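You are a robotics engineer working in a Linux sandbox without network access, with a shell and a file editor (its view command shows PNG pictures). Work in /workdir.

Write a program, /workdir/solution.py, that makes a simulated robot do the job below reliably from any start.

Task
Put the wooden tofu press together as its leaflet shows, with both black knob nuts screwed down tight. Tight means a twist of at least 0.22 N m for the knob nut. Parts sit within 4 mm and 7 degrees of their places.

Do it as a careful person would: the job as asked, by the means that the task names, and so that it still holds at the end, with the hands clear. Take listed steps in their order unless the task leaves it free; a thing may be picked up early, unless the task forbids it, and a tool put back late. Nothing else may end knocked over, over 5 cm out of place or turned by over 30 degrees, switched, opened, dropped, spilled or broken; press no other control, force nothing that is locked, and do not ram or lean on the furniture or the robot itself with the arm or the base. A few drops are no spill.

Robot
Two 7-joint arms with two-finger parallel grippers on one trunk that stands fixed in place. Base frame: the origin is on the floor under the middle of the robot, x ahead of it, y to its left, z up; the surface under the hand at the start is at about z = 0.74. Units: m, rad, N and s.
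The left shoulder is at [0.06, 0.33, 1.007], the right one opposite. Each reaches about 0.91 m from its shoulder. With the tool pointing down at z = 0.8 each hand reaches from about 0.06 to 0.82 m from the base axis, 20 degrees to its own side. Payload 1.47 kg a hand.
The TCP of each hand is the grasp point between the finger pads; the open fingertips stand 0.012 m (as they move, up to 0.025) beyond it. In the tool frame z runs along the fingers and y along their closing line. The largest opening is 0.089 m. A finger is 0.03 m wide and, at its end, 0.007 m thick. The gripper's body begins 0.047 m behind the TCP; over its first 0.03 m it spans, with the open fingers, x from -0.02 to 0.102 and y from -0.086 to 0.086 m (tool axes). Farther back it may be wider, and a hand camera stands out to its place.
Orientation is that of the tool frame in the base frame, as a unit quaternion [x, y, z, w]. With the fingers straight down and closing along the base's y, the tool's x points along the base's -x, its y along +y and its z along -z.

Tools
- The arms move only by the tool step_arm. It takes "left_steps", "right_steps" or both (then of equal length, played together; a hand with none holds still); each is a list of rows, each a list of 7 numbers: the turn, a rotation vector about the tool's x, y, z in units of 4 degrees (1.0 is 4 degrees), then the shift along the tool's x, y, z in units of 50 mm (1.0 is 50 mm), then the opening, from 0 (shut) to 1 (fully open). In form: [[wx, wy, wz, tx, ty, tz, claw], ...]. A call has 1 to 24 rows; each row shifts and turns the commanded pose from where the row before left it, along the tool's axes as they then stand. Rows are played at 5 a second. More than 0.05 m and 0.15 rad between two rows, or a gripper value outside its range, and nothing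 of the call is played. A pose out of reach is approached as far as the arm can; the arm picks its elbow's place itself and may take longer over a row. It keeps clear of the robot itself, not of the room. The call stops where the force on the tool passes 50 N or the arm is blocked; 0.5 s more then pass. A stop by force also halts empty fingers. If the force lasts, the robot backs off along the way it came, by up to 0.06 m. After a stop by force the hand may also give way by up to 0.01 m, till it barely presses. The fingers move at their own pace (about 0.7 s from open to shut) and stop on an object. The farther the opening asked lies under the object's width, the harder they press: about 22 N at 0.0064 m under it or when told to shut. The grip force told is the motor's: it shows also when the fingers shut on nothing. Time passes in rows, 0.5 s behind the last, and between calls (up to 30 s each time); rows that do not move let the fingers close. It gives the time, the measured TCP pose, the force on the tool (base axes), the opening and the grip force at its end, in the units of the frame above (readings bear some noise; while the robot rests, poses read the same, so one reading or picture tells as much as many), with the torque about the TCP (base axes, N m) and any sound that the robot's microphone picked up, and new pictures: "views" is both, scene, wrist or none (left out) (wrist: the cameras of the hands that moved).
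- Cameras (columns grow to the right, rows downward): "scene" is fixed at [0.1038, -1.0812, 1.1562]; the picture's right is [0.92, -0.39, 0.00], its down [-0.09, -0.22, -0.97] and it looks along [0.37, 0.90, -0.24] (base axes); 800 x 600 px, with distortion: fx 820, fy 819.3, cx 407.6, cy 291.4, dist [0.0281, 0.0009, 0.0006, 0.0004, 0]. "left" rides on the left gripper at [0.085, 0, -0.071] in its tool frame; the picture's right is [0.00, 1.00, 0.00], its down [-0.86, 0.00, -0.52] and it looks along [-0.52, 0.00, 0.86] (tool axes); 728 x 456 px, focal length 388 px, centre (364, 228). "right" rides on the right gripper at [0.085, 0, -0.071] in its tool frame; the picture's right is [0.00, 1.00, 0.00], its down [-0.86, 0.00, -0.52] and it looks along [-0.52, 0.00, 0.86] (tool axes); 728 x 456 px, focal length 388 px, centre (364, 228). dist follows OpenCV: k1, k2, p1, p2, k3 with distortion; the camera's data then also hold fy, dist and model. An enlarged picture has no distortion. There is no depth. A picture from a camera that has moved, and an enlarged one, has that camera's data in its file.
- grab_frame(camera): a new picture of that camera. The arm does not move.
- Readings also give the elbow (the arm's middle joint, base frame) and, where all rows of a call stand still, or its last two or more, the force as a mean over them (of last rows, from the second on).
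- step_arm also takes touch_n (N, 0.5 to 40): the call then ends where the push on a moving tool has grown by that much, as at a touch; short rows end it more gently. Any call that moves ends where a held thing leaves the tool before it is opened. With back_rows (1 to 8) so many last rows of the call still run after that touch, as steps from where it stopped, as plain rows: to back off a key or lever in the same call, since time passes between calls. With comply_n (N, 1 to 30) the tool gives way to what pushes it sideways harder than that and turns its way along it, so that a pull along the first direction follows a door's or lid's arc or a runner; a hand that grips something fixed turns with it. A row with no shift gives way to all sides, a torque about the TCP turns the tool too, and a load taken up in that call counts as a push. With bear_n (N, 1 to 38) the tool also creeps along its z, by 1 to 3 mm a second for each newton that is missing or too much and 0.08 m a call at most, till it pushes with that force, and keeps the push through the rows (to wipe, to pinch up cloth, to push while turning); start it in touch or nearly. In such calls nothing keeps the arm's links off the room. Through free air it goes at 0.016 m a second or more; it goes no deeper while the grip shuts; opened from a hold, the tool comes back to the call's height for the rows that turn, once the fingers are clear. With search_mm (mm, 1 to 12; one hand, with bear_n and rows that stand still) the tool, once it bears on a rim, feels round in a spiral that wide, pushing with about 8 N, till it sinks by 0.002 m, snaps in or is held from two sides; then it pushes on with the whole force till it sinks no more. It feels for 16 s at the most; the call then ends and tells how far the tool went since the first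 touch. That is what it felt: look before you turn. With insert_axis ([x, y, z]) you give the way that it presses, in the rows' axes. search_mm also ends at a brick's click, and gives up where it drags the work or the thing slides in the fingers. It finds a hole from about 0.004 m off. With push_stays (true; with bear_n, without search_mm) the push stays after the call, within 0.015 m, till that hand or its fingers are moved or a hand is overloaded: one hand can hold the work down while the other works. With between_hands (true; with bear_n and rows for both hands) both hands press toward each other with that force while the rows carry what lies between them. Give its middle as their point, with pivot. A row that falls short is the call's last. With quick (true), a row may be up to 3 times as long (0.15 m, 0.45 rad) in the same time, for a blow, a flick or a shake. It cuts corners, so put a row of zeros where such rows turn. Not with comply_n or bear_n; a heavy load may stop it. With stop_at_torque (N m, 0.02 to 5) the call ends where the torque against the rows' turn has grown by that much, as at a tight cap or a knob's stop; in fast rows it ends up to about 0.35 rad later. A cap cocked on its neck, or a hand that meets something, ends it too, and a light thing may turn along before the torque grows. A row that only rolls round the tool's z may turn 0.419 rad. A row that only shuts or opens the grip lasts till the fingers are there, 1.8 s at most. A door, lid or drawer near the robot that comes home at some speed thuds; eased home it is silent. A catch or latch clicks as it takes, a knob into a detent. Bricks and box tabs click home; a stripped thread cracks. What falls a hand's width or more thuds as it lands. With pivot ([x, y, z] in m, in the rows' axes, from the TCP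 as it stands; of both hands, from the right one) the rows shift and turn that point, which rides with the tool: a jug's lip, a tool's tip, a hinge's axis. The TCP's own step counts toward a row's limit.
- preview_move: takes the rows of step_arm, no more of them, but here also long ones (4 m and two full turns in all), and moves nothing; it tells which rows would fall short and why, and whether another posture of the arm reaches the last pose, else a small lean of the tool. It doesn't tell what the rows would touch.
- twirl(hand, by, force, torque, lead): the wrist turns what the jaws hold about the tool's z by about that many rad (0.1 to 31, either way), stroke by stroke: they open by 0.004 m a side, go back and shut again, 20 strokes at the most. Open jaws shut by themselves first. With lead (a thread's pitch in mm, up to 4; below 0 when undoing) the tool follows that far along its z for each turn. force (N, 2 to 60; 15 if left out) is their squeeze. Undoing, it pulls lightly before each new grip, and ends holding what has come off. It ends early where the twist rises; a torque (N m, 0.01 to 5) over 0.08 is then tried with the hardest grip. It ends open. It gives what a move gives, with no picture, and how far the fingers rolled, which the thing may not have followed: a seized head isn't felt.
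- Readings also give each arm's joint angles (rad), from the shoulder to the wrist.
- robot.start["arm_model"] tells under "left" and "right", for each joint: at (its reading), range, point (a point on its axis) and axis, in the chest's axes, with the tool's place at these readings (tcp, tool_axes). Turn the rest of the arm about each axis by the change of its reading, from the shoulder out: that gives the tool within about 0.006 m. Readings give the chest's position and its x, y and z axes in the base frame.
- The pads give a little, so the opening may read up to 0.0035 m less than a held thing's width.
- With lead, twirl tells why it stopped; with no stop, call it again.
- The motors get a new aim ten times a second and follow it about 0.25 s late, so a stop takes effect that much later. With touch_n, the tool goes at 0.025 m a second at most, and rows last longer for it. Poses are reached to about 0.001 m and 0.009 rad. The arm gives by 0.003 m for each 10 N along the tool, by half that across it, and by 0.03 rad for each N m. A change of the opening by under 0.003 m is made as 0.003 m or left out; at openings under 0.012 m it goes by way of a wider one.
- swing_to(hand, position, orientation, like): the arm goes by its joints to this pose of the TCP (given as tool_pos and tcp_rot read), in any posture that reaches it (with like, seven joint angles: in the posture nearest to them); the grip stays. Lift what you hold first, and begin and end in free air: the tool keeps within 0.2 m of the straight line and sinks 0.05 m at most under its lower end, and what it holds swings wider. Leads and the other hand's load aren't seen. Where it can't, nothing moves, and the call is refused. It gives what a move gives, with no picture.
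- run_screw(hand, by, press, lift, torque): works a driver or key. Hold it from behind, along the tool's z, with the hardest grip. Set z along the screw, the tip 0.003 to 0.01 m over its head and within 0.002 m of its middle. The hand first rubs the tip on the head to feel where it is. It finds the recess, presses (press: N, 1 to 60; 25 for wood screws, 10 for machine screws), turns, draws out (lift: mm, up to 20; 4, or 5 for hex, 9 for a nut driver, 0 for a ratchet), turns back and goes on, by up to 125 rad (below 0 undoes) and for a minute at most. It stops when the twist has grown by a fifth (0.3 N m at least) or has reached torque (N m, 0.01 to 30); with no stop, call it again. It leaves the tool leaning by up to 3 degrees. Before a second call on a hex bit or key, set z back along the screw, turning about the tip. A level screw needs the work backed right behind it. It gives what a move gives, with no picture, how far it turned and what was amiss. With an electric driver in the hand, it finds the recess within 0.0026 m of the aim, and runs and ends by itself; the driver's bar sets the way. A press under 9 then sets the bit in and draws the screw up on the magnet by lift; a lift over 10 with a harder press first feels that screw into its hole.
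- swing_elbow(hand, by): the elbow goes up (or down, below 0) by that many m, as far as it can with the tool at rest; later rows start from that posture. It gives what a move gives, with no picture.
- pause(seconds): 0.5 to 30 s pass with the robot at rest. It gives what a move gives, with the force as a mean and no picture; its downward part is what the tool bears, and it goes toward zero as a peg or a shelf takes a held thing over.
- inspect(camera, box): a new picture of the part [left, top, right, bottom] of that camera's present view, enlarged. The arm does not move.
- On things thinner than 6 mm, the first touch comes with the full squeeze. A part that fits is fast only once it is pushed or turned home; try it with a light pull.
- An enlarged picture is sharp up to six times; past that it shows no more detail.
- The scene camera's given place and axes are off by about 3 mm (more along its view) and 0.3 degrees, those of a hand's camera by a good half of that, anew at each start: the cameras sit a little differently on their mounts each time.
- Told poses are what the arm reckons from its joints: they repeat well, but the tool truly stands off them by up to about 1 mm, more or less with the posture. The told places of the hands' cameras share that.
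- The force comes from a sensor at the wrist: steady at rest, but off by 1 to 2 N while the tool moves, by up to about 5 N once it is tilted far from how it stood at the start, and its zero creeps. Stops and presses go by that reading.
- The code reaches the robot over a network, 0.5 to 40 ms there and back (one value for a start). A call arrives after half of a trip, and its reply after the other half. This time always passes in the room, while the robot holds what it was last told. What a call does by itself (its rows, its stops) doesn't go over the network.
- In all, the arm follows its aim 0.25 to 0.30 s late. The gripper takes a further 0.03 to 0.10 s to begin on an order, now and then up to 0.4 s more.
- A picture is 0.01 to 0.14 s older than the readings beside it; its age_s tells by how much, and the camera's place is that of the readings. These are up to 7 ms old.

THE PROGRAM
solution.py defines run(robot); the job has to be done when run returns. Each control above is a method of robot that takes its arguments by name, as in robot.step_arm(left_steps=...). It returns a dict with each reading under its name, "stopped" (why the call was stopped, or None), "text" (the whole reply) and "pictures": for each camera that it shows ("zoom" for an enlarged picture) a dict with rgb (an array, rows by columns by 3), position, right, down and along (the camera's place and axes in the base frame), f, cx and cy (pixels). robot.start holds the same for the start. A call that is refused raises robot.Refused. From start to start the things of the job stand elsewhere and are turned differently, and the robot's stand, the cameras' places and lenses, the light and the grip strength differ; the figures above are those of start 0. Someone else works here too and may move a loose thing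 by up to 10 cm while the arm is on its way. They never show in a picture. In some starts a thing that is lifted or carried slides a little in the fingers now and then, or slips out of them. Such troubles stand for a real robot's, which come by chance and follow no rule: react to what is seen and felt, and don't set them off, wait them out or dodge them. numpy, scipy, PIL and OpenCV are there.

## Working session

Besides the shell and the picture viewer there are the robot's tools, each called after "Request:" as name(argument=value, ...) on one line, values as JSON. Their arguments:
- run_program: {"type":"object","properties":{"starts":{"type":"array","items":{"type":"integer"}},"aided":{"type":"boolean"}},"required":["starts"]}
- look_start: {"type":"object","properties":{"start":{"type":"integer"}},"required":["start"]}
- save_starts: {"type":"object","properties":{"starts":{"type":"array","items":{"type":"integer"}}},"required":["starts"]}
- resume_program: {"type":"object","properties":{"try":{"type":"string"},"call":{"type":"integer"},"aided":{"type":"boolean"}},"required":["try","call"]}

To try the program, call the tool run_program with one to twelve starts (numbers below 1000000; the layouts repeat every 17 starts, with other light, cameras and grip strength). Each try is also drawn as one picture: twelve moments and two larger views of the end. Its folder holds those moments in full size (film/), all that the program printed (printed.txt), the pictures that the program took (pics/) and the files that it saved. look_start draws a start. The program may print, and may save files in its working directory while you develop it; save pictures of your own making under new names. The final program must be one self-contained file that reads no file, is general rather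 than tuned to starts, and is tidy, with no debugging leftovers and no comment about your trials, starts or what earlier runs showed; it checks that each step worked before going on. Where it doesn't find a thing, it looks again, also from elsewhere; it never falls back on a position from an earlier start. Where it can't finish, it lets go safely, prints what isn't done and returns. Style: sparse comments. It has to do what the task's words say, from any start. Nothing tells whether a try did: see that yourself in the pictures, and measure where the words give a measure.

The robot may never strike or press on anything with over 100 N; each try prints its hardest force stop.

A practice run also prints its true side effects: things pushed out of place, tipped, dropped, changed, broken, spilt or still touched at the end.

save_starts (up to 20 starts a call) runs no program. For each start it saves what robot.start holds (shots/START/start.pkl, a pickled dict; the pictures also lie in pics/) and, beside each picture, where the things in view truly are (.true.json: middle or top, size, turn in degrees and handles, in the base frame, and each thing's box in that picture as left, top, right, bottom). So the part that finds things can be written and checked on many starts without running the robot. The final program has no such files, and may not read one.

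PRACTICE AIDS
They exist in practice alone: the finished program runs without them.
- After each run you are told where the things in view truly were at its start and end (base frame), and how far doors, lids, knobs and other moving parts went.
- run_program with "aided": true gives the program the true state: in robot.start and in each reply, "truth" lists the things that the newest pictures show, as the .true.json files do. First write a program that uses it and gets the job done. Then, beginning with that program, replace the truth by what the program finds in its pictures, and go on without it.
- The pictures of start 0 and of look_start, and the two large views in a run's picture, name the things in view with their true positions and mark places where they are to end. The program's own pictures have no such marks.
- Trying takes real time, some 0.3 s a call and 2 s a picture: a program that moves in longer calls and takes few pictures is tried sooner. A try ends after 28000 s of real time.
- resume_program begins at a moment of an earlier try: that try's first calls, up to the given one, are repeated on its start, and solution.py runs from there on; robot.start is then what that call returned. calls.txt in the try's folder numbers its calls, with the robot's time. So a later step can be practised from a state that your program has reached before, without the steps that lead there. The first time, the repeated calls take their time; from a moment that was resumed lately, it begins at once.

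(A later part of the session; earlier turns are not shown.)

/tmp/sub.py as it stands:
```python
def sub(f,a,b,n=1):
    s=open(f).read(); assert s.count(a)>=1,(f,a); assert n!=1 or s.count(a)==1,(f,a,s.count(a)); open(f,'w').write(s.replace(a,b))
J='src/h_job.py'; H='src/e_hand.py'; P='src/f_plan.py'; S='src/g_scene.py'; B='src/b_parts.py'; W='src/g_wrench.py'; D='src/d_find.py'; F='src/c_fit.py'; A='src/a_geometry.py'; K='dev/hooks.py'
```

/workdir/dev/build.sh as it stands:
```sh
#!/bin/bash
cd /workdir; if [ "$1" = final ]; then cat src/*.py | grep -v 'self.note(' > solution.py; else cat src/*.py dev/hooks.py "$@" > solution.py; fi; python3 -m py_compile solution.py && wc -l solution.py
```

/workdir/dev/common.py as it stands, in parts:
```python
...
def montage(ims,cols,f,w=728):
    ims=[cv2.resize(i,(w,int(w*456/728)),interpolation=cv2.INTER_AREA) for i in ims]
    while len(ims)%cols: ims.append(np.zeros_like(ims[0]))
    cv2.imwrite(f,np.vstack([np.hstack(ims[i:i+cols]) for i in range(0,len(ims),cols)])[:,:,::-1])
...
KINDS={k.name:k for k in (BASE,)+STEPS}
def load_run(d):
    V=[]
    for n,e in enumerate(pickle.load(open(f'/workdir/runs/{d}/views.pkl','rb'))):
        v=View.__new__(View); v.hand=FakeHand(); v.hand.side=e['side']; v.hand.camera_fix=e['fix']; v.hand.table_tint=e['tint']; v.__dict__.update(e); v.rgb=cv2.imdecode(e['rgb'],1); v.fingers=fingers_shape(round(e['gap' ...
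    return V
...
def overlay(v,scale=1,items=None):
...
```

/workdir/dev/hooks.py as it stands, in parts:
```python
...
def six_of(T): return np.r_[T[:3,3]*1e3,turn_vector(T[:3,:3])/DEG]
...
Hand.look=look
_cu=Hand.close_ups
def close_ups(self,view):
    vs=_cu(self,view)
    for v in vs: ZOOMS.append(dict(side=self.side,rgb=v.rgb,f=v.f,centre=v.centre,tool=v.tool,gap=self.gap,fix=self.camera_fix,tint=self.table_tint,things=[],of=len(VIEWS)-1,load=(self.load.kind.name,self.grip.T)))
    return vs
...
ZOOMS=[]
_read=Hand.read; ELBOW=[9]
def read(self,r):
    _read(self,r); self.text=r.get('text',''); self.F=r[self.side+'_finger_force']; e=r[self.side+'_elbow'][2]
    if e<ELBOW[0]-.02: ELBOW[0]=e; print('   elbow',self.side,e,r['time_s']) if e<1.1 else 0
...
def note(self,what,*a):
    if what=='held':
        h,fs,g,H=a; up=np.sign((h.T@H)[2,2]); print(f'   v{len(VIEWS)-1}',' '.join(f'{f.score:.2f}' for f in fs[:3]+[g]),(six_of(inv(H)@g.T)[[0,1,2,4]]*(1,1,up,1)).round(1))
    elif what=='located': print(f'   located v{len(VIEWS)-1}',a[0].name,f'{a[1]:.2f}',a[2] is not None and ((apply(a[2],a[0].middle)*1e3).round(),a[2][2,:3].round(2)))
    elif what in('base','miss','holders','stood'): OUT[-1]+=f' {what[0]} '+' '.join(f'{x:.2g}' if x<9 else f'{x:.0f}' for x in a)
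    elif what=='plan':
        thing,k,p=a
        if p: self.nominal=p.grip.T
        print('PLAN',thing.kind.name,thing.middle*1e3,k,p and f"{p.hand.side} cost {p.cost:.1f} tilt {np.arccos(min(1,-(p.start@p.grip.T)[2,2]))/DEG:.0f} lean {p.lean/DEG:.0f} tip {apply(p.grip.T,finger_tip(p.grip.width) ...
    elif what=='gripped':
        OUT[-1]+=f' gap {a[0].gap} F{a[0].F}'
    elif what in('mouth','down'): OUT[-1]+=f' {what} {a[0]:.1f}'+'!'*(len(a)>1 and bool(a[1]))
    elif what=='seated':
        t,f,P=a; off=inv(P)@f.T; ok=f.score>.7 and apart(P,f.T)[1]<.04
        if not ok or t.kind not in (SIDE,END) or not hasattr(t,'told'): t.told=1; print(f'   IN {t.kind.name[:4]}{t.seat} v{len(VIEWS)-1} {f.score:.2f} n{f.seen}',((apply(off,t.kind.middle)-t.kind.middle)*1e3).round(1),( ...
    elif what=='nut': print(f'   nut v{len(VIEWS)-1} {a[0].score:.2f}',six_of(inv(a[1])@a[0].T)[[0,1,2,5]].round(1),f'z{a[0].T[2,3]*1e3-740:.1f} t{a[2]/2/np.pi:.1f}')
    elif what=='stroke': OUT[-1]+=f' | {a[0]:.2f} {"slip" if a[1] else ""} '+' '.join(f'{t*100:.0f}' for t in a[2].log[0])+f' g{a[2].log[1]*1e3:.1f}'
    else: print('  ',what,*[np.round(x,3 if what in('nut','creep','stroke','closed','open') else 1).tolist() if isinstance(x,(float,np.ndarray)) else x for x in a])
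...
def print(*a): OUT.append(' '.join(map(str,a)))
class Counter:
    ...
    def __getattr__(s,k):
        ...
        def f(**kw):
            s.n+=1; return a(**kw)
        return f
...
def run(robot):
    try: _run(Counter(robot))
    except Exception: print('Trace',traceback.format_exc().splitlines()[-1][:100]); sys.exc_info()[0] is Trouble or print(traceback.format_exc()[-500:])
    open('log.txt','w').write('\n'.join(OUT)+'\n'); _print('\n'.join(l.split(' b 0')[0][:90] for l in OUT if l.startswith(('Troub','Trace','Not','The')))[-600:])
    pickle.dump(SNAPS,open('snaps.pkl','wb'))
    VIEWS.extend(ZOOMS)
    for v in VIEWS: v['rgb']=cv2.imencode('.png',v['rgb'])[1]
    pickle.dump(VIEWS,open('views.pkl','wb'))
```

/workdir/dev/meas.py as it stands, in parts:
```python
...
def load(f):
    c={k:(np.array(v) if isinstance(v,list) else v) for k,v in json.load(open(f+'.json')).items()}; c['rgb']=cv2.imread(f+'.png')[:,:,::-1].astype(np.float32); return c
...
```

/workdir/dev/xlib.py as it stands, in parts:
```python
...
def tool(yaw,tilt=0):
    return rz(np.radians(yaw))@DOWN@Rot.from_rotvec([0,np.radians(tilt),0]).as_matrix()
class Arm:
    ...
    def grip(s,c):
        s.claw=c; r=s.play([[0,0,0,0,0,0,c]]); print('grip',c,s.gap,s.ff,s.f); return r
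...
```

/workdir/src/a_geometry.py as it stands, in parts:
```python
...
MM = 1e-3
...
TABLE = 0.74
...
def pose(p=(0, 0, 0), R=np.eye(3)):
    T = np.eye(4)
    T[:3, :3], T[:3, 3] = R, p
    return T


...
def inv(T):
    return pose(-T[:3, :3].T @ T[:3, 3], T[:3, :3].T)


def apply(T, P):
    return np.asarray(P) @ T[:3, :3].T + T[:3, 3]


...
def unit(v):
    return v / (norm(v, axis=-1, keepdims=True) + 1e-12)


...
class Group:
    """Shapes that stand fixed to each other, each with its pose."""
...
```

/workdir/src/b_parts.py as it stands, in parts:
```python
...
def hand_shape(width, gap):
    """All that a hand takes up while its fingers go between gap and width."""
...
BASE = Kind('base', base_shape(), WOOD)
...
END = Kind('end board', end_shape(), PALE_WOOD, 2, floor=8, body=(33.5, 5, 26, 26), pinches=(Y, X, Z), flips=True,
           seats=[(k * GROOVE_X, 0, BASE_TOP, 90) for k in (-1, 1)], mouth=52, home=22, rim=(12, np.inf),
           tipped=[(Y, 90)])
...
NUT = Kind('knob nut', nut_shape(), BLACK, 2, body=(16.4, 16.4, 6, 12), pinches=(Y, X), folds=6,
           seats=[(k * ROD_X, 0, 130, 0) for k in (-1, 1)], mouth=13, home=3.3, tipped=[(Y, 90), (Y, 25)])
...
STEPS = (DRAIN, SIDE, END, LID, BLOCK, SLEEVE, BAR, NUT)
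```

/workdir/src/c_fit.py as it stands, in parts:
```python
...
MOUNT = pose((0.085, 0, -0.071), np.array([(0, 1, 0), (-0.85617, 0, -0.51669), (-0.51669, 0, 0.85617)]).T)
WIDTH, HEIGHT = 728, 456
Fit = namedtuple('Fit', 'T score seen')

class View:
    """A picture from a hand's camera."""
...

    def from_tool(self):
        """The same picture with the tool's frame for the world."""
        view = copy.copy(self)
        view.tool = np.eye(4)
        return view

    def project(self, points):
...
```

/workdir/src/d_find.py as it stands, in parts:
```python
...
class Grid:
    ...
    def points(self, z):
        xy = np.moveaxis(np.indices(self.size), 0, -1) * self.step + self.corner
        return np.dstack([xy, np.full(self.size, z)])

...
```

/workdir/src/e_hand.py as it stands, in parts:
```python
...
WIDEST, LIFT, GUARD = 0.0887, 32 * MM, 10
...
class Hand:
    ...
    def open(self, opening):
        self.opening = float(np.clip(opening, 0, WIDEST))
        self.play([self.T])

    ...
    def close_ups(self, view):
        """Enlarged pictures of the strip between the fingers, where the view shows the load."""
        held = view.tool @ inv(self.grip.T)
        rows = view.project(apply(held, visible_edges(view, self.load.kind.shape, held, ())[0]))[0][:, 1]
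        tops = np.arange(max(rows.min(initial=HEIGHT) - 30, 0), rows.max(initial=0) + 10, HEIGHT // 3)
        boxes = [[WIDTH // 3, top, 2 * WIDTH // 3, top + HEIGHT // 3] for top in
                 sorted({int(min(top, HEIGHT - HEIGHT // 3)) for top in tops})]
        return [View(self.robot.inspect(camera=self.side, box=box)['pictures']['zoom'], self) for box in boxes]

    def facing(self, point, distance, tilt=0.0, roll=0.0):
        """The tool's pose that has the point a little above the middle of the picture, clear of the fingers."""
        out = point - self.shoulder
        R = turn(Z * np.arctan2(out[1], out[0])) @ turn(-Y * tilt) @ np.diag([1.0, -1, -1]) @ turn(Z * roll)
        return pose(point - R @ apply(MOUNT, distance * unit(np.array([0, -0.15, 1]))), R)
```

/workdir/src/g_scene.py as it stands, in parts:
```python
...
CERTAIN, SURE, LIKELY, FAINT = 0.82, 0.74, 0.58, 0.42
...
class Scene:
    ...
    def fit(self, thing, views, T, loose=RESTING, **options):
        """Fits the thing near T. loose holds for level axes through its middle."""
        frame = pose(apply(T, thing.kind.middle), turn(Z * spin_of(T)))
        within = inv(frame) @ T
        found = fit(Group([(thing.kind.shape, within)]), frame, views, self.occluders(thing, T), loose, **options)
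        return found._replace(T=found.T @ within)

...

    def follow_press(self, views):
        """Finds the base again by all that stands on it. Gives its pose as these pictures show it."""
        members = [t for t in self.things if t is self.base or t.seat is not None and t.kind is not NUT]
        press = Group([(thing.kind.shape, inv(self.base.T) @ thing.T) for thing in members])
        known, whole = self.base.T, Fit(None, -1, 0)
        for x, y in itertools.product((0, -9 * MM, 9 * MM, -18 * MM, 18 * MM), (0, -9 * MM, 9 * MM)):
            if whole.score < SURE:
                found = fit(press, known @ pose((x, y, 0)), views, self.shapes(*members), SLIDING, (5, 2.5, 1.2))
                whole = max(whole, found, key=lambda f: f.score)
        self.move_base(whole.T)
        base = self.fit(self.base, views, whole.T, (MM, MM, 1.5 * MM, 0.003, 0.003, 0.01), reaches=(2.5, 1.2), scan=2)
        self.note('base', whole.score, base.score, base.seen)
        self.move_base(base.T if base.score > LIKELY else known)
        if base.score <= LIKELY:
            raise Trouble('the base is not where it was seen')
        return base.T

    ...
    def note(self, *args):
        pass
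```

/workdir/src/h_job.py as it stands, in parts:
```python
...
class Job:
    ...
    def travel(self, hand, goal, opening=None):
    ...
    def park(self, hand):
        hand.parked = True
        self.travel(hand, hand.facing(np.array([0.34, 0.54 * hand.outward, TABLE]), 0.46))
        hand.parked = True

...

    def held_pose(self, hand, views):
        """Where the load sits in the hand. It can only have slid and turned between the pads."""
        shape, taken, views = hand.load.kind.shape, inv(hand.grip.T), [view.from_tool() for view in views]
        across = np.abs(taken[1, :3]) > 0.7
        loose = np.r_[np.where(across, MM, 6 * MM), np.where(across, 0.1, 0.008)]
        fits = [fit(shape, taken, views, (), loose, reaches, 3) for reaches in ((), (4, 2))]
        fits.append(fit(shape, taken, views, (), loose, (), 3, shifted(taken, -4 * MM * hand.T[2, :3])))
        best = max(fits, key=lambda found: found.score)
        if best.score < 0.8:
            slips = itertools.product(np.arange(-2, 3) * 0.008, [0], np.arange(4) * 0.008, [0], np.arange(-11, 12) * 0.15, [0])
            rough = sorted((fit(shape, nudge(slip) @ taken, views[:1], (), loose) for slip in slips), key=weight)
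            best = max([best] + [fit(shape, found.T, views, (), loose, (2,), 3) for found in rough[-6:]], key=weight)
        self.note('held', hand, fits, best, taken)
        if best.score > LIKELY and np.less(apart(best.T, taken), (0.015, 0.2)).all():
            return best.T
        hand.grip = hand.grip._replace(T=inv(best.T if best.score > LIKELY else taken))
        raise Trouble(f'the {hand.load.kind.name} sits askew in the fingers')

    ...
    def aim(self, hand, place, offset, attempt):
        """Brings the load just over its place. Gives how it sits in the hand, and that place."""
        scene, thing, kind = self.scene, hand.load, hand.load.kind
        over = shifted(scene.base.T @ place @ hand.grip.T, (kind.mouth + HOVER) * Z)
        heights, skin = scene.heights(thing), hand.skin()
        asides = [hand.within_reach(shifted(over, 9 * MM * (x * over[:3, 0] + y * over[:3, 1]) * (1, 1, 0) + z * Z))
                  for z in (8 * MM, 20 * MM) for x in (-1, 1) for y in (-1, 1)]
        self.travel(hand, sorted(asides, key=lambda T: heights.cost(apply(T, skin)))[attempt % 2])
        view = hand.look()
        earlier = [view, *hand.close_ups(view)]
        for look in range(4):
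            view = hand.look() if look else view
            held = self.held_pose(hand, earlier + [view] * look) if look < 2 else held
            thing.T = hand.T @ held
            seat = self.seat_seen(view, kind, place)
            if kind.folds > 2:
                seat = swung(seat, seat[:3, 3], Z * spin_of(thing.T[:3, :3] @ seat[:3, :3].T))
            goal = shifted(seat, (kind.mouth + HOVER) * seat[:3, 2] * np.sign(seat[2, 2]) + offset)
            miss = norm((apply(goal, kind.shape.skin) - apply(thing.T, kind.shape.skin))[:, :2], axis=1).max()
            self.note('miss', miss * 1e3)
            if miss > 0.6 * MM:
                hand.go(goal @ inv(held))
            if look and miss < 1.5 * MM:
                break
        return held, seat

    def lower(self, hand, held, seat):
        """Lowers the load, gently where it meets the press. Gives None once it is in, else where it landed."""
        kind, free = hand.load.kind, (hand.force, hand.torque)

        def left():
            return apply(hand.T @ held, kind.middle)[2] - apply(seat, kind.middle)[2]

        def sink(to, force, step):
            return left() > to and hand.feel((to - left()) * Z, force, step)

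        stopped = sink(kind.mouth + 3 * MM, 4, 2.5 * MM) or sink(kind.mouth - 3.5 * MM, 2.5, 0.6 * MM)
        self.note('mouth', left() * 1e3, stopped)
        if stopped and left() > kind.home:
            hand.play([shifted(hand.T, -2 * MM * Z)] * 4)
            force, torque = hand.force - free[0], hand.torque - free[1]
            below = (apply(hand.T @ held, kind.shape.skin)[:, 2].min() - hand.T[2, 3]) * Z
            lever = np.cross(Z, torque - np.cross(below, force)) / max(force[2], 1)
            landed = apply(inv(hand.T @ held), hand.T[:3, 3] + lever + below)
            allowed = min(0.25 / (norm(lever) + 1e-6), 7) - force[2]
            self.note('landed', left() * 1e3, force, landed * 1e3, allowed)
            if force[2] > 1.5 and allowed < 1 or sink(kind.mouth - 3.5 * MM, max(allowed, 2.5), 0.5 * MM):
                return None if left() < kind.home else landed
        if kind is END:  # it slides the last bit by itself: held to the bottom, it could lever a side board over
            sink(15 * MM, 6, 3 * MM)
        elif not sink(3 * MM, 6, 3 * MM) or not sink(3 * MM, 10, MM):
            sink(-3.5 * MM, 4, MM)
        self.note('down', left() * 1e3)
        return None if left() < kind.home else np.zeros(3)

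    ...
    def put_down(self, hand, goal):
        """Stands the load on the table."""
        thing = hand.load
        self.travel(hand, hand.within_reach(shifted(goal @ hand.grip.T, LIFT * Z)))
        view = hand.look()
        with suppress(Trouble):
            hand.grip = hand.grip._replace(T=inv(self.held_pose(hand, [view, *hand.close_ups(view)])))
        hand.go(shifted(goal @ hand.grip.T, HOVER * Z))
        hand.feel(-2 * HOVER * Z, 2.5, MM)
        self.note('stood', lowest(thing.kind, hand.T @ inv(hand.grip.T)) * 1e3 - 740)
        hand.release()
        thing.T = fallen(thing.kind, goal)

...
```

Request:
run_program(starts=[15,16,19,22])

```text
start 15: the program ran to its end; ended at 1288 s after 697 calls; force stops 0; side effects: none; picture: runs/043_start15/film.png
truly, at the start (base frame, m): tofu press base middle [0.666, 0.112, 0.811], turned -81.0 degrees; ribbed drain board middle [0.479, 0.377, 0.749], turned 89.0 degrees; grooved side board middle [0.659, 0.368, 0.779], turned -98.0 degrees; end board middle [0.605, 0.325, 0.774], turned -98.0 degrees; grooved side board middle [0.707, 0.361, 0.779], turned -98.0 degrees; end board middle [0.618, 0.424, 0.774], turned -98.0 degrees; pressing lid middle [0.545, -0.145, 0.767], turned -24.0 degrees; round pressing block middle [0.775, -0.153, 0.753], turned 12.0 degrees; stop sleeve middle [0.662, -0.103, 0.79], turned 103.0 degrees; stop sleeve middle [0.677, -0.165, 0.79], turned 103.0 degrees; cross bar middle [0.467, 0.161, 0.749], turned -90.0 degrees; knob nut middle [0.477, -0.25, 0.749], turned 145.0 degrees; knob nut middle [0.539, 0.004, 0.749], turned -74.0 degrees; green drying rack middle [0.659, 0.368, 0.751], turned -98.0 degrees; tofu press leaflet middle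 [0.893, 0.128, 0.873], turned -85.0 degrees; brass stove leg middle [0.712, 0.589, 0.804], turned -90.0 degrees
truly, at the end (base frame, m): tofu press base middle [0.662, 0.114, 0.811], turned -82.0 degrees; grooved side board middle [0.698, 0.119, 0.785], turned -82.0 degrees; end board middle [0.671, 0.049, 0.79], turned 8.0 degrees; grooved side board middle [0.626, 0.109, 0.785], turned 98.0 degrees; end board middle [0.652, 0.178, 0.79], turned -172.0 degrees; pressing lid middle [0.663, 0.114, 0.804], turned 98.0 degrees; round pressing block middle [0.664, 0.114, 0.831], turned 21.0 degrees; stop sleeve middle [0.648, 0.218, 0.804], turned 81.0 degrees; stop sleeve middle [0.676, 0.01, 0.804], turned 127.0 degrees; cross bar middle [0.662, 0.114, 0.854], turned -83.0 degrees; knob nut middle [0.676, 0.01, 0.872], turned -167.0 degrees; knob nut middle [0.647, 0.218, 0.872], turned -122.0 degrees; silver divider middle [0.567, 0.635, 0.784], turned -90.0 degrees; red gift box front wall middle [0.45, -0.62, 0.741], turned to 0.0 degrees (shut 90.0, open 0.0); silver divider middle [0.602, 0.635, 0.784], turned -90.0 degrees; red gift box left front ear middle [0.451, -0.507, 0.741], turned to -0.0 degrees (shut 90.0, open 0.0)
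truly, parts that move: red gift box left outer wall turns from 90 (shut) to 0 (open) degrees: -0 at the start, -0 to -0 on the way, -0 at the end; red gift box left wall top turns from 90 (shut) to 0 (open) degrees: 0 at the start, 0 to 0 on the way, 0 at the end; red gift box front wall turns from 90 (shut) to 0 (open) degrees: 0 at the start, 0 to 0 on the way, 0 at the end; red gift box left front ear turns from 90 (shut) to 0 (open) degrees: -0 at the start, -0 to -0 on the way, -0 at the end
The press is together and both knob nuts are tight.

start 16: the program ran to its end; ended at 2023 s after 1116 calls; force stops 0; side effects: none; picture: runs/043_start16/film.png
truly, at the start (base frame, m): tofu press base middle [0.703, 0.044, 0.811], turned -112.0 degrees; ribbed drain board middle [0.604, 0.28, 0.749], turned 130.0 degrees; grooved side board middle [0.75, 0.303, 0.779], turned -92.0 degrees; end board middle [0.7, 0.255, 0.774], turned -92.0 degrees; grooved side board middle [0.798, 0.301, 0.779], turned -92.0 degrees; end board middle [0.704, 0.355, 0.774], turned -92.0 degrees; pressing lid middle [0.548, -0.188, 0.767], turned -4.0 degrees; round pressing block middle [0.48, 0.122, 0.753], turned 31.0 degrees; stop sleeve middle [0.697, -0.148, 0.79], turned 59.0 degrees; stop sleeve middle [0.664, -0.203, 0.79], turned 59.0 degrees; cross bar middle [0.552, 0.04, 0.749], turned -88.0 degrees; knob nut middle [0.568, -0.297, 0.749], turned -27.0 degrees; knob nut middle [0.806, -0.193, 0.749], turned -89.0 degrees; baked mooncake middle [0.577, -0.395, 0.761], turned -100.0 degrees; green peg stand middle [0.681, -0.175, 0.755], turned -121.0 degrees; cooling board middle [0.622, -0.395, 0.745], turned -90.0 degrees
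truly, at the end (base frame, m): tofu press base middle [0.696, 0.048, 0.811], turned -112.0 degrees; grooved side board middle [0.662, 0.061, 0.785], turned 68.0 degrees; end board middle [0.671, -0.013, 0.79], turned -22.0 degrees; grooved side board middle [0.729, 0.034, 0.785], turned -112.0 degrees; end board middle [0.72, 0.108, 0.79], turned 158.0 degrees; pressing lid middle [0.695, 0.048, 0.804], turned 68.0 degrees; round pressing block middle [0.695, 0.048, 0.831], turned -12.0 degrees; stop sleeve middle [0.735, 0.144, 0.804], turned 22.0 degrees; stop sleeve middle [0.656, -0.05, 0.804], turned 130.0 degrees; cross bar middle [0.695, 0.047, 0.854], turned 68.0 degrees; knob nut middle [0.656, -0.05, 0.872], turned 143.0 degrees; knob nut middle [0.735, 0.145, 0.872], turned -93.0 degrees; red gift box left front ear middle [0.502, -0.557, 0.741], turned to -0.0 degrees (shut 90.0, open 0.0); red gift box front wall middle [0.501, -0.67, 0.741], turned to 0.0 degrees (shut 90.0, open 0.0); silver divider middle [0.617, 0.585, 0.784], turned -90.0 degrees; silver divider middle [0.652, 0.585, 0.784], turned -90.0 degrees
truly, parts that move: red gift box left inner wall turns from 90 (shut) to 0 (open) degrees: 0 at the start, 0 to 0 on the way, 0 at the end; red gift box left front ear turns from 90 (shut) to 0 (open) degrees: -0 at the start, -0 to -0 on the way, -0 at the end; red gift box front wall turns from 90 (shut) to 0 (open) degrees: 0 at the start, 0 to 0 on the way, 0 at the end; red gift box left outer wall turns from 90 (shut) to 0 (open) degrees: -0 at the start, -0 to -0 on the way, -0 at the end
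Trouble: the end board sits askew in the fingers
Trouble: the side board does not sit in its place
Trouble: the fingers did not close on the knob nut
Trouble: the base is not where it was seen
The press is together and both knob nuts are tight.

start 19: the program ran to its end; ended at 2075 s after 1129 calls; force stops 0; side effects: none; picture: runs/043_start19/film.png
truly, at the start (base frame, m): tofu press base middle [0.652, 0.057, 0.811], turned -92.0 degrees; ribbed drain board middle [0.487, 0.345, 0.749], turned 19.0 degrees; grooved side board middle [0.67, 0.302, 0.779], turned -88.0 degrees; end board middle [0.623, 0.251, 0.774], turned -88.0 degrees; grooved side board middle [0.718, 0.303, 0.779], turned -88.0 degrees; end board middle [0.621, 0.351, 0.774], turned -88.0 degrees; pressing lid middle [0.441, -0.071, 0.767], turned 100.0 degrees; round pressing block middle [0.437, 0.112, 0.753], turned 47.0 degrees; stop sleeve middle [0.678, -0.183, 0.79], turned 100.0 degrees; stop sleeve middle [0.688, -0.246, 0.79], turned 100.0 degrees; cross bar middle [0.519, 0.094, 0.749], turned 92.0 degrees; knob nut middle [0.537, -0.077, 0.749], turned 102.0 degrees; knob nut middle [0.519, -0.274, 0.749], turned -23.0 degrees; baked mooncake middle [0.527, -0.395, 0.761], turned -100.0 degrees; green peg stand middle [0.683, -0.214, 0.755], turned -80.0 degrees; green tea mooncake middle [0.617, -0.395, 0.761], turned -75.0 degrees
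truly, at the end (base frame, m): tofu press base middle [0.652, 0.064, 0.811], turned -93.0 degrees; grooved side board middle [0.688, 0.062, 0.785], turned -93.0 degrees; end board middle [0.648, 0.0, 0.79], turned 176.0 degrees; grooved side board middle [0.616, 0.066, 0.785], turned 87.0 degrees; end board middle [0.655, 0.129, 0.79], turned -4.0 degrees; pressing lid middle [0.652, 0.063, 0.804], turned 87.0 degrees; round pressing block middle [0.652, 0.063, 0.831], turned 164.0 degrees; stop sleeve middle [0.645, -0.041, 0.804], turned 175.0 degrees; stop sleeve middle [0.658, 0.169, 0.804], turned 131.0 degrees; cross bar middle [0.652, 0.064, 0.854], turned 87.0 degrees; knob nut middle [0.658, 0.169, 0.872], turned -148.0 degrees; knob nut middle [0.646, -0.041, 0.872], turned 121.0 degrees; silver divider middle [0.567, 0.585, 0.784], turned -90.0 degrees; red gift box left front ear middle [0.452, -0.557, 0.741], turned to -0.0 degrees (shut 90.0, open 0.0); red gift box front wall middle [0.451, -0.67, 0.741], turned to 0.0 degrees (shut 90.0, open 0.0); silver divider middle [0.602, 0.585, 0.784], turned -90.0 degrees
truly, parts that move: red gift box left front ear turns from 90 (shut) to 0 (open) degrees: -0 at the start, -0 to -0 on the way, -0 at the end; red gift box front wall turns from 90 (shut) to 0 (open) degrees: 0 at the start, 0 to 0 on the way, 0 at the end; red gift box left outer wall turns from 90 (shut) to 0 (open) degrees: -0 at the start, -0 to -0 on the way, -0 at the end
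Trouble: the side board does not sit in its place
Trouble: the fingers did not close on the pressing block
Trouble: the sleeve is not where it was seen
Trouble: the knob nut slipped out of the fingers
Trouble: the knob nut did not get tight
The press is together and both knob nuts are tight.

start 22: the program ran to its end; ended at 1459 s after 830 calls; force stops 0; side effects: none; picture: runs/043_start22/film.png
truly, at the start (base frame, m): tofu press base middle [0.63, 0.091, 0.811], turned -88.0 degrees; ribbed drain board middle [0.444, 0.366, 0.749], turned 101.0 degrees; grooved side board middle [0.646, 0.342, 0.779], turned -92.0 degrees; end board middle [0.596, 0.294, 0.774], turned -92.0 degrees; grooved side board middle [0.694, 0.34, 0.779], turned -92.0 degrees; end board middle [0.599, 0.394, 0.774], turned -92.0 degrees; pressing lid middle [0.497, -0.122, 0.767], turned -2.0 degrees; round pressing block middle [0.74, -0.019, 0.753], turned -119.0 degrees; stop sleeve middle [0.675, -0.113, 0.79], turned 105.0 degrees; stop sleeve middle [0.691, -0.175, 0.79], turned 105.0 degrees; cross bar middle [0.461, 0.145, 0.749], turned 58.0 degrees; knob nut middle [0.471, -0.031, 0.749], turned -9.0 degrees; knob nut middle [0.448, -0.25, 0.749], turned 37.0 degrees; baked mooncake middle [0.527, -0.345, 0.761], turned -100.0 degrees; cooling board middle [0.572, -0.345, 0.745], turned -90.0 degrees; green tea mooncake middle [0.617, -0.345, 0.761], turned -75.0 degrees
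truly, at the end (base frame, m): tofu press base middle [0.624, 0.093, 0.811], turned -88.0 degrees; grooved side board middle [0.588, 0.092, 0.785], turned 92.0 degrees; end board middle [0.627, 0.029, 0.79], turned 2.0 degrees; grooved side board middle [0.661, 0.094, 0.785], turned -88.0 degrees; end board middle [0.622, 0.159, 0.79], turned -178.0 degrees; pressing lid middle [0.625, 0.093, 0.804], turned -88.0 degrees; round pressing block middle [0.626, 0.094, 0.831], turned -117.0 degrees; stop sleeve middle [0.621, 0.199, 0.804], turned 77.0 degrees; stop sleeve middle [0.629, -0.011, 0.804], turned -103.0 degrees; cross bar middle [0.625, 0.093, 0.854], turned 92.0 degrees; knob nut middle [0.621, 0.198, 0.872], turned -10.0 degrees; knob nut middle [0.628, -0.012, 0.872], turned 8.0 degrees; silver divider middle [0.567, 0.635, 0.784], turned -90.0 degrees; red gift box front wall middle [0.451, -0.62, 0.741], turned to 0.0 degrees (shut 90.0, open 0.0); silver divider middle [0.602, 0.635, 0.784], turned -90.0 degrees; red gift box left front ear middle [0.451, -0.507, 0.741], turned to -0.0 degrees (shut 90.0, open 0.0)
truly, parts that move: red gift box left front ear turns from 90 (shut) to 0 (open) degrees: -0 at the start, -0 to -0 on the way, -0 at the end; red gift box left outer wall turns from 90 (shut) to 0 (open) degrees: -0 at the start, -0 to -0 on the way, -0 at the end; red gift box front wall turns from 90 (shut) to 0 (open) degrees: 0 at the start, 0 to 0 on the way, 0 at the end
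Trouble: the lid is not where it was seen
The press is together and both knob nuts are tight.
```

```bash
cd /workdir; cat > dev/log.sh <<'EOF'
#!/bin/bash
sed 's/  */ /g; s/\[ /[/g; s/ \]/]/g; s/array(//g' /workdir/runs/$1/log.txt | perl -pe 's/ b 0\.[89]\d* 0\.[789]\d* \d+//g' | cut -c1-170
EOF
dev/log.sh 043_start16 | awk '/^PLAN end/{p=1} /^PLAN lid/{p=0} p'; echo; dev/log.sh 043_start19 | awk '/^PLAN side/{p=1} /^PLAN lid/{p=0} p'
```

```text
dev/log.sh: line 2: perl: command not found
dev/log.sh: line 2: perl: command not found
```

```bash
cd /workdir; cat > dev/log.sh <<'EOF'
#!/bin/bash
sed -E 's/  */ /g; s/\[ /[/g; s/ \]/]/g; s/array\(//g; s/ b (0\.[89][0-9]*|1) 0\.[789][0-9]* [0-9]+//g' /workdir/runs/$1/log.txt | cut -c1-170
EOF
dev/log.sh 043_start16 | awk '/^PLAN end/{p=1} /^PLAN lid/{p=0} p'; echo; dev/log.sh 043_start19 | awk '/^PLAN side/{p=1} /^PLAN lid/{p=0} p'
```

```text
PLAN end board [700.64 254.91 774.] 0 left cost 5.3 tilt 30 lean 0 tip [0. 0. 10.]
 refined v28 end board 0.97 [1.46 -4.13 0.31] gap 0.01 F28.4
 v29 0.74 0.83 0.78 0.83 [1.2 -0.6 7. 4.3] m 13
 v30 0.79 0.84 0.79 0.84 [-0.6 -0.5 7.1 3.2] m 3 m 0.47 mouth 63.0!
 landed 62.8 [0.1, -0.5, -3.3] [22.2, -2.1, 52.1] 10.3 down 24.2
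 retry [-0.0, -0.0, -0.0]
 v32 0.61 0.51 0.63 0.87 [3.5 -0.1 -6.7 -45.2]
Trouble: the end board sits askew in the fingers
 v33 0.92 0.92 0.85 0.92 [0.9 0. 1.7 1.4] s -0.54 b 0.7 0.77 669
 refined v38 end board 0.3 [1.32 3.32 0.73]
 doubt end board 0.3
 refined v39 pressing block 0.87 [1.73 -1.42 0.]
 doubt pressing block 0.9 h 0.74 h 0.87
 spots end board (0.63, 710.0, 354.0, 778.0) (0.78, 711.0, 355.0, 774.0) (0.4, 705.0, 353.0, 760.0)
 located v42 end board 0.91 ([709., 354., 775.]), [0., 0., -1.]))
 IN side1 v43 0.83 n420 [0.5 -9.3 1.6] [20.5 -0.1 0.] b 0.6 0.53 693
 IN side1 v45 0.70 n765 [0.6 -9.3 2.4] [21.5 0.2 -0.1]
Trouble: the side board does not sit in its place b 0.67 0.6 1216
 refined v50 sleeve 0.84 [0.2 -0.61 0.]
 doubt sleeve 0.8 h 0.82 h 0.76
@371
PLAN side board [662.42 59.87 786.43] 1 left cost 2.0 tilt 21 lean 0 tip [32. 0. 30.]
 refined v52 side board 0.87 [-0.29 -0.39 0.14] gap 0.012 F27.9
 v53 0.95 0.95 0.95 0.95 [-0. 0.1 0.2 0.1] m 12
 v54 0.94 0.94 0.94 0.94 [0. 0.1 0.3 0.1] m 1.2 mouth 6.2 down 0.6
@404
PLAN end board [709.22 354.25 775.] 1 left cost 4.1 tilt 25 lean 0 tip [0. 0. 39.]
 refined v56 end board 0.92 [-1.12 0.34 0.22] gap 0.01 F28.1
 v57 0.87 0.87 0.87 0.87 [-0.1 -0.1 -1.4 -1.5] m 14
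 v58 0.84 0.85 0.79 0.85 [-0.1 -0.1 -1.4 -1.6] m 0.44 mouth 48.5 down 14.2
 IN end 1 v59 0.91 n166 [-1.1 -0.1 1.1] [-0.3 0.3 -0.8]
@433
PLAN end board [582. 260. 773.5] 0 right cost 8.1 tilt 45 lean 0 tip [14. 0. 39.]
 refined v60 end board 0.93 [0. -1.2 0.] gap 0.01 F27.5
 v61 0.72 0.79 0.79 0.85 [6.1 0.1 -0.5 -6.4] m 17
 v62 0.76 0.80 0.85 0.85 [5.9 0.2 -0.8 -5.8] m 1 mouth 47.2 down 15.4
 IN end 0 v63 0.87 n148 [0.4 -0.3 0.5] [0.2 -0.1 -0.1]
@467

PLAN side board [718.12 304.16 779.] 1 left cost 0.7 tilt 10 lean 0 tip [14. 0. 38.]
 refined v17 side board 0.98 [-0.11 -0.2 0.7] gap 0.0119 F28.0
 v18 0.94 0.97 0.96 0.97 [-0.7 -0.5 -0.2 0.5] m 13
 v19 0.97 0.99 0.99 0.99 [-1. -0.7 0.2 0.8] m 0.9 mouth 6.4 down 2.2
 IN side1 v20 0.99 n259 [0.4 -0.9 1.2] [-0.9 -0.3 -0.]
@146
PLAN side board [670.43 303.04 779.] 0 left cost 0.8 tilt 10 lean 0 tip [-14. 0. 38.]
 refined v21 side board 0.96 [-1.14 -0.15 0.27] gap 0.0119 F28.1
 v22 0.95 0.95 0.95 0.95 [-1.1 0.1 -4.4 1.9] m 14
 v23 0.97 0.97 0.96 0.97 [-1.1 0.1 -4.3 1.9] m 0.92 mouth 6.7 down 1.7
 IN side0 v24 0.95 n152 [-0.5 0.3 0.3] [0.4 0.6 0.1]
@178
PLAN end board [623.96 251.29 774.] 0 left cost 4.3 tilt 30 lean 0 tip [6. 0. 18.]
 refined v25 end board 0.91 [1.73 0.02 -0.11] gap 0.0099 F27.7
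 v26 0.88 0.89 0.90 0.90 [0.5 -0.1 -1.3 3.] m 12
 v27 0.94 0.86 0.90 0.94 [0.4 -0.1 -1. 1.4] m 1.9 m 0.53 mouth 51.2!
 landed 51.2 [-0.2, 0.3, 3.0] [-36.2, -17.5, 52.4] 4.0 down 11.9
 IN end 0 v29 0.97 n215 [-0.7 0.8 -3.1] [-1.4 0.8 0.]
 IN side1 v29 0.83 n228 [-0.2 -6.9 1.4] [14.3 0.5 -0.3] b 0.76 0.86 806
 IN side1 v31 0.86 n630 [0. -7. 0.7] [13.7 0.1 -0.]
Trouble: the side board does not sit in its place h 0.86 h 0.9
@258
 refined v37 end board 0.89 [1.97 0.45 0.05] gap 0.0099 F28.6
 v38 0.91 0.91 0.89 0.91 [-0.3 0.1 -0.1 0.4] s -1
PLAN side board [609.11 58.84 784.65] 1 left cost 1.3 tilt 17 lean 0 tip [14. 0. 38.]
 refined v39 side board 0.94 [1.04 1.24 0.04] gap 0.0119 F28.0
 v40 0.99 0.99 0.99 0.99 [-0.7 -0.6 0.8 0.3] m 13
 v41 0.99 0.98 0.98 0.99 [-0.6 -0.5 0.7 0.2] m 0.67 mouth 6.8 down 1.8
@311
PLAN end board [560. -178. 766.] 0 right cost 4.1 tilt 25 lean 0 tip [0. 0. 13.]
 refined v43 end board 0.91 [0.66 1.26 -0.51] gap 0.0099 F27.1
 v44 0.91 0.91 0.89 0.91 [1.1 0.3 -0.4 -1.9] m 11
 v45 0.90 0.89 0.88 0.90 [0.8 0.2 -0.5 -1.5] m 0.86 mouth 48.3 down 14.2
@345
PLAN end board [621.27 351.07 774.] 1 left cost 5.3 tilt 30 lean 0 tip [0. 0. 42.]
 refined v47 end board 0.9 [-1.2 0.37 -0.07] gap 0.0099 F27.9
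 v48 0.92 0.93 0.93 0.93 [0.5 -0.1 -1.9 -1.3] m 15
 v49 0.86 0.87 0.88 0.88 [0.7 -0. -2.1 -1.5] m 0.45 mouth 48.6 down 14.9
 IN end 1 v50 0.96 n175 [-0.4 0.7 0.7] [1.2 -0.1 -0.2]
 IN side0 v50 0.99 n289 [0.3 -0.8 0.8] [-2.7 -0.4 0.2]
@375
```

```bash
cd /workdir; cat > dev/held.py <<'EOF'
exec(open('/workdir/dev/common.py').read())
V=load_run(sys.argv[1]); ims=[]
for n in map(int,sys.argv[2:]):
    for v in [V[n]]+[z for z in V if getattr(z,'of',None)==n]:
        k,G=v.load; ims.append(overlay(v,items=[(KINDS[k].shape,v.tool@inv(G))]))
montage(ims,2 if len(ims)<=4 else 3,'/workdir/dev/m.png',728 if len(ims)<=4 else 600)
EOF
python3 dev/held.py 043_start16 29 30 31
```

```text
(no output)
```

View /workdir/dev/m.png

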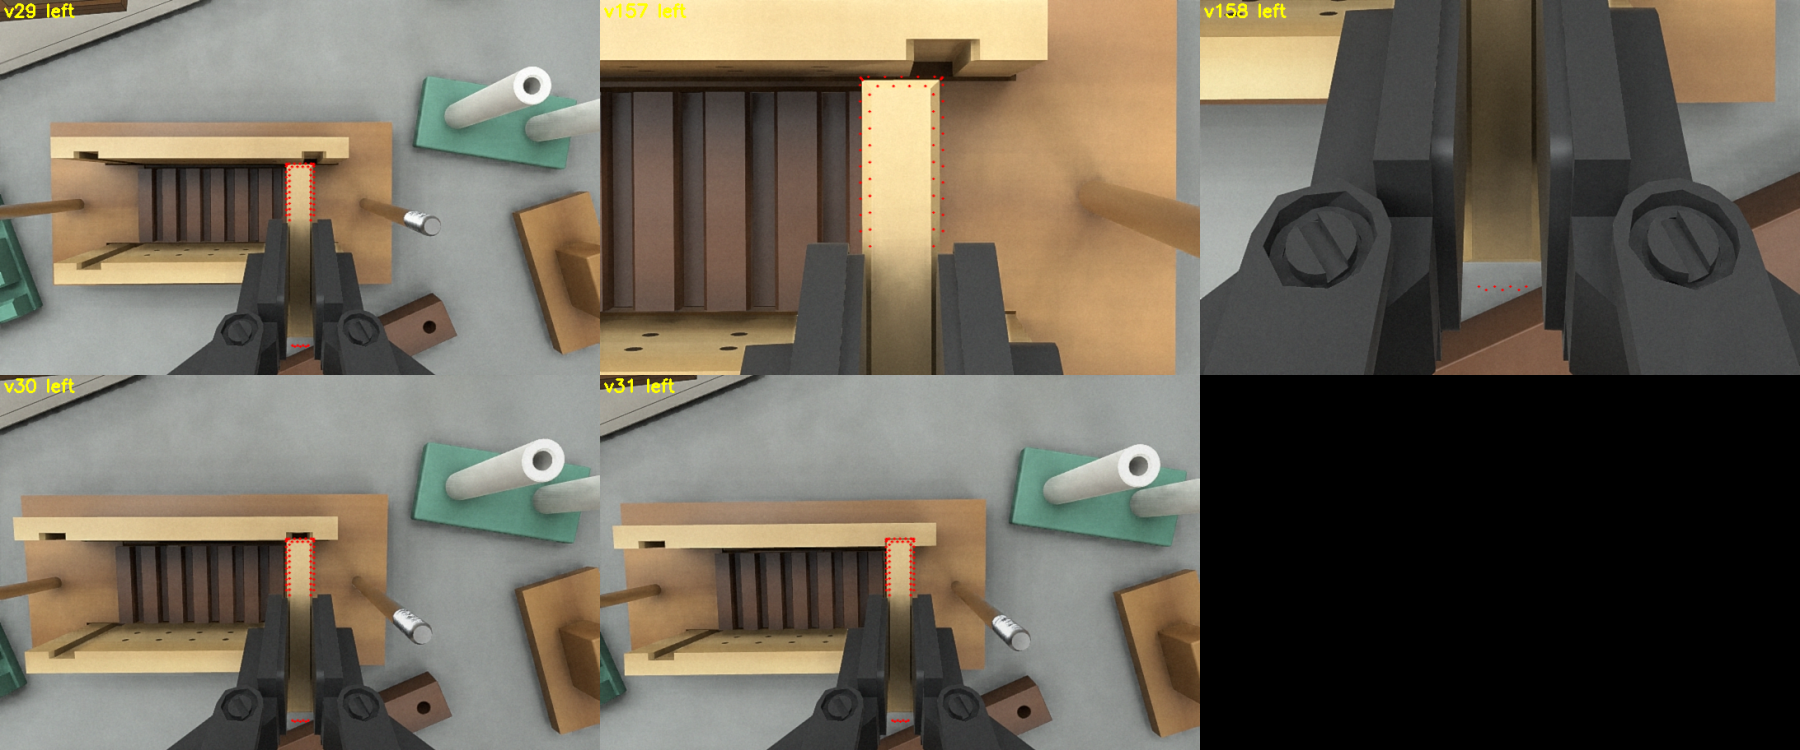

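```bash
cd /workdir; ls shots | head -3; python3 - <<'EOF'
import json,glob
f=sorted(glob.glob('/workdir/shots/0/pics/*left*.true.json')+glob.glob('/workdir/shots/0/*left*.true.json'))[0]
d=json.load(open(f)); 
for t in (d if isinstance(d,list) else d.get('things',d)):
    if 'end' in str(t) or 'side' in str(t): print(t)
import pickle
for s in sorted(glob.glob('/workdir/shots/*/start.pkl'))[:17]:
    p=pickle.load(open(s,'rb'))['pictures']['scene']; print(s.split('/')[-2],[round(x,2) for x in p['position']],[round(x,2) for x in p['along']],round(p['f']))
EOF
```

```text
0
1
10
{'name': 'grooved side board', 'centre': [0.676, 0.3, 0.779], 'size': [0.17, 0.012, 0.062], 'yaw': -70.0, 'tilt': 0, 'foot_top_z': [0.748, 0.81], 'box': [402, 282, 540, 355]}
{'name': 'end board', 'centre': [0.647, 0.237, 0.774], 'size': [0.067, 0.01, 0.052], 'yaw': -70.0, 'tilt': 0, 'foot_top_z': [0.748, 0.8], 'box': [392, 275, 454, 319]}
{'name': 'grooved side board', 'centre': [0.721, 0.316, 0.779], 'size': [0.17, 0.012, 0.062], 'yaw': -70.0, 'tilt': 0, 'foot_top_z': [0.748, 0.81], 'box': [414, 330, 510, 380]}
{'name': 'end board', 'centre': [0.614, 0.331, 0.774], 'size': [0.067, 0.01, 0.052], 'yaw': -70.0, 'tilt': 0, 'foot_top_z': [0.748, 0.8], 'box': [473, 252, 546, 296]}
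0 [np.float64(0.1), np.float64(-1.08), np.float64(1.16)] [np.float64(0.37), np.float64(0.9), np.float64(-0.24)] 820
1 [np.float64(0.24), np.float64(-0.76), np.float64(1.23)] [np.float64(0.43), np.float64(0.79), np.float64(-0.42)] 800
10 [np.float64(-0.01), np.float64(0.66), np.float64(1.18)] [np.float64(0.67), np.float64(-0.64), np.float64(-0.37)] 690
11 [np.float64(0.02), np.float64(0.92), np.float64(1.17)] [np.float64(0.49), np.float64(-0.8), np.float64(-0.34)] 820
12 [np.float64(0.38), np.float64(-0.78), np.float64(1.25)] [np.float64(0.22), np.float64(0.87), np.float64(-0.44)] 769
13 [np.float64(0.19), np.float64(-0.77), np.float64(1.06)] [np.float64(0.4), np.float64(0.88), np.float64(-0.26)] 741
14 [np.float64(0.09), np.float64(-0.76), np.float64(1.29)] [np.float64(0.52), np.float64(0.72), np.float64(-0.46)] 806
15 [np.float64(-0.05), np.float64(0.68), np.float64(1.08)] [np.float64(0.74), np.float64(-0.62), np.float64(-0.25)] 820
16 [np.float64(0.11), np.float64(-0.69), np.float64(1.08)] [np.float64(0.59), np.float64(0.77), np.float64(-0.25)] 820
2 [np.float64(0.15), np.float64(0.78), np.float64(1.25)] [np.float64(0.42), np.float64(-0.78), np.float64(-0.46)] 708
3 [np.float64(0.13), np.float64(1.2), np.float64(1.25)] [np.float64(0.31), np.float64(-0.89), np.float64(-0.33)] 820
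4 [np.float64(0.19), np.float64(0.83), np.float64(1.17)] [np.float64(0.43), np.float64(-0.84), np.float64(-0.33)] 735
5 [np.float64(0.17), np.float64(0.82), np.float64(1.15)] [np.float64(0.43), np.float64(-0.82), np.float64(-0.37)] 707
6 [np.float64(-0.1), np.float64(1.05), np.float64(1.34)] [np.float64(0.56), np.float64(-0.73), np.float64(-0.39)] 820
7 [np.float64(-0.28), np.float64(1.14), np.float64(1.32)] [np.float64(0.65), np.float64(-0.7), np.float64(-0.31)] 820
8 [np.float64(0.11), np.float64(0.77), np.float64(1.13)] [np.float64(0.46), np.float64(-0.82), np.float64(-0.33)] 754
9 [np.float64(0.36), np.float64(0.9), np.float64(1.15)] [np.float64(0.27), np.float64(-0.9), np.float64(-0.35)] 749
```

```bash
cd /workdir; cat > /tmp/e1.py <<'EOF'
exec(open('/tmp/sub.py').read())
sub(F,'''    def from_tool(self):
        """The same picture with the tool's frame for the world."""
        view = copy.copy(self)
        view.tool = np.eye(4)
        return view
''','''    def moved(self, T):
        """The same picture in a world that is moved by T."""
        view = copy.copy(self)
        view.tool = T @ self.tool
        return view
''')
sub(H,'''        return [View(self.robot.inspect(camera=self.side, box=box)['pictures']['zoom'], self) for box in boxes]
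''','''        return [self.zoom(box) for box in boxes]

    def zoom(self, box):
        return View(self.robot.inspect(camera=self.side, box=[int(n) for n in box])['pictures']['zoom'], self)

    def zoom_on(self, points):
        """An enlarged picture that holds the points."""
        local = apply(inv(self.T @ MOUNT), points)
        pixels = SIZE / 2 + FOCUS * local[:, :2] / local[:, 2:]
        half = SIZE / 2 * np.clip(((np.ptp(pixels, axis=0) + 24) / SIZE).max(), 1 / 6, 1)
        middle = np.clip((pixels.min(0) + pixels.max(0)) / 2, half, SIZE - half)
        return self.zoom(np.r_[middle - half, middle + half])

    def watching(self, point):
        """A pose well off to this hand's side from which its camera sees the point."""
        eye = np.array([0.3, 0.63 * self.outward, 1.12])
        along = unit(point - eye)
        right = unit(np.cross(Z, along))
        return pose(eye, np.stack([right, np.cross(along, right), along], 1)) @ inv(MOUNT)
''')
sub(F,"WIDTH, HEIGHT = 728, 456\n","WIDTH, HEIGHT, FOCUS = 728, 456, 388\nSIZE = np.array([WIDTH, HEIGHT])\n")
sub(J,"self.travel(hand, hand.facing(np.array([0.34, 0.54 * hand.outward, TABLE]), 0.46))","self.travel(hand, hand.watching(np.array([0.68, 0.06, TABLE + 0.1])), WIDEST)")
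sub(J,'''    def held_pose(self, hand, views):
        """Where the load sits in the hand. It can only have slid and turned between the pads."""
        shape, taken, views = hand.load.kind.shape, inv(hand.grip.T), [view.from_tool() for view in views]
''','''    def side_views(self, hand, base):
        """The load as the parked hand sees it, in the tool's frame. The base, which stands at base, lines both up."""
        scene, other = self.scene, next(other for other in self.hands if other is not hand)
        body = (hand_shape(hand.grip.width, hand.grip.width), hand.T)
        load = (hand.load.kind.shape, hand.T @ inv(hand.grip.T))
        press, members = scene.press()
        view = other.zoom_on(apply(base, BASE.shape.skin))
        found = fit(press, base, [view], scene.shapes(hand.load, *members) + [body, load], [3 * MM] * 3 + [0.002] * 3, scan=2)
        self.note('side', found, base)
        if found.score < LIKELY:
            return []
        view = other.zoom_on(apply(load[1], load[0].skin)).moved(base @ inv(found.T))
        view.fingers = Group([(shape, inv(view.tool) @ T) for shape, T in scene.shapes(hand.load) + [body]])
        return [view.moved(inv(hand.T))]

    def held_pose(self, hand, views):
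        """Where the load sits in the hand, by views in the tool's frame. It can only slide and turn between the pads."""
        shape, taken = hand.load.kind.shape, inv(hand.grip.T)
''')
sub(J,"""        earlier = [view, *hand.close_ups(view)]
""","""        earlier = [v.moved(inv(hand.T)) for v in (view, *hand.close_ups(view))]
        earlier += self.side_views(hand, scene.follow_press([view]))
""")
sub(J,"earlier + [view] * look)","earlier + [view.moved(inv(hand.T))] * look)")
sub(J,"""            hand.grip = hand.grip._replace(T=inv(self.held_pose(hand, [view, *hand.close_ups(view)])))""","""            views = [v.moved(inv(hand.T)) for v in (view, *hand.close_ups(view))]
            hand.grip = hand.grip._replace(T=inv(self.held_pose(hand, views)))""")
sub(S,'''    def follow_press(self, views):
        """Finds the base again by all that stands on it. Gives its pose as these pictures show it."""
        members = [t for t in self.things if t is self.base or t.seat is not None and t.kind is not NUT]
        press = Group([(thing.kind.shape, inv(self.base.T) @ thing.T) for thing in members])
''','''    def press(self):
        """The base and all that stands on it as one shape, and those things."""
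        members = [t for t in self.things if t is self.base or t.seat is not None and t.kind is not NUT]
        return Group([(thing.kind.shape, inv(self.base.T) @ thing.T) for thing in members]), members

    def follow_press(self, views):
        """Finds the base again by all that stands on it. Gives its pose as these pictures show it."""
        press, members = self.press()
''')
sub(J,"""        if kind is END:  #""","""        if kind is END:  #""")
sub(J,"if force[2] > 1.5 and allowed < 1 or sink(","if kind is END or force[2] > 1.5 and allowed < 1 or sink(")
sub(K,"    elif what=='gripped':","""    elif what=='side': OUT[-1]+=f' side {a[0].score:.2f} {six_of(inv(a[1])@a[0].T)[:3].round(1)}'
    elif what=='gripped':""")
open(K,'a').write('''HELD=[]; TRUTH=[None]
_hp=Job.held_pose
def held_pose(self,hand,views):
    if not HELD or HELD[-1]['n']!=len(VIEWS)-2 or len(views)<3 or views[-1].hand is not hand or HELD[-1]['kind']!=hand.load.kind.name:
        shapes={id(k.shape):k.name for k in KINDS_ALL}
        HELD.append(dict(n=len(VIEWS)-1,kind=hand.load.kind.name,grip=hand.grip.T,width=hand.grip.width,T=hand.T,gap=hand.gap,truth=TRUTH[0],views=[dict(rgb=cv2.imencode('.png',v.rgb)[1],f=v.f,centre=v.centre,tool=v.tool,fix=v.hand.camera_fix,gap=hand.gap,own=v.hand is hand,members=v.hand is not hand and [(shapes.get(id(s)),T) for s,T in v.fingers.members]) for v in views]))
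    return _hp(self,hand,views)
Job.held_pose=held_pose
KINDS_ALL=(BASE,)+STEPS
''')
sub(K,"            s.n+=1; return a(**kw)","""            s.n+=1; r=a(**kw)
            if k=='grab_frame': TRUTH[0]=r.get('truth')
            return r""")
sub(K,"    VIEWS.extend(ZOOMS)\n","    pickle.dump(HELD,open('held.pkl','wb'))\n")
s=open(K).read(); a=s.index("_cu=Hand.close_ups"); b=s.index("_read=Hand.read"); open(K,'w').write(s[:a]+s[b:])
EOF
python3 /tmp/e1.py; cat > /tmp/c.py <<'EOF'
Job.tighten=lambda self,nut: None
EOF
dev/build.sh /tmp/c.py; python3 - <<'EOF'
import pickle
for s in (0,1,2,3,10):
    p=pickle.load(open(f'/workdir/shots/{s}/start.pkl','rb'))['pictures']; print(p['left']['f'],p['right']['f'],p['left']['cx'])
EOF
```

```text
2202 solution.py
388.4 388.4 364.0
388.4 388.4 364.0
388.4 388.4 364.0
388.4 388.4 364.0
388.4 388.4 364.0
```

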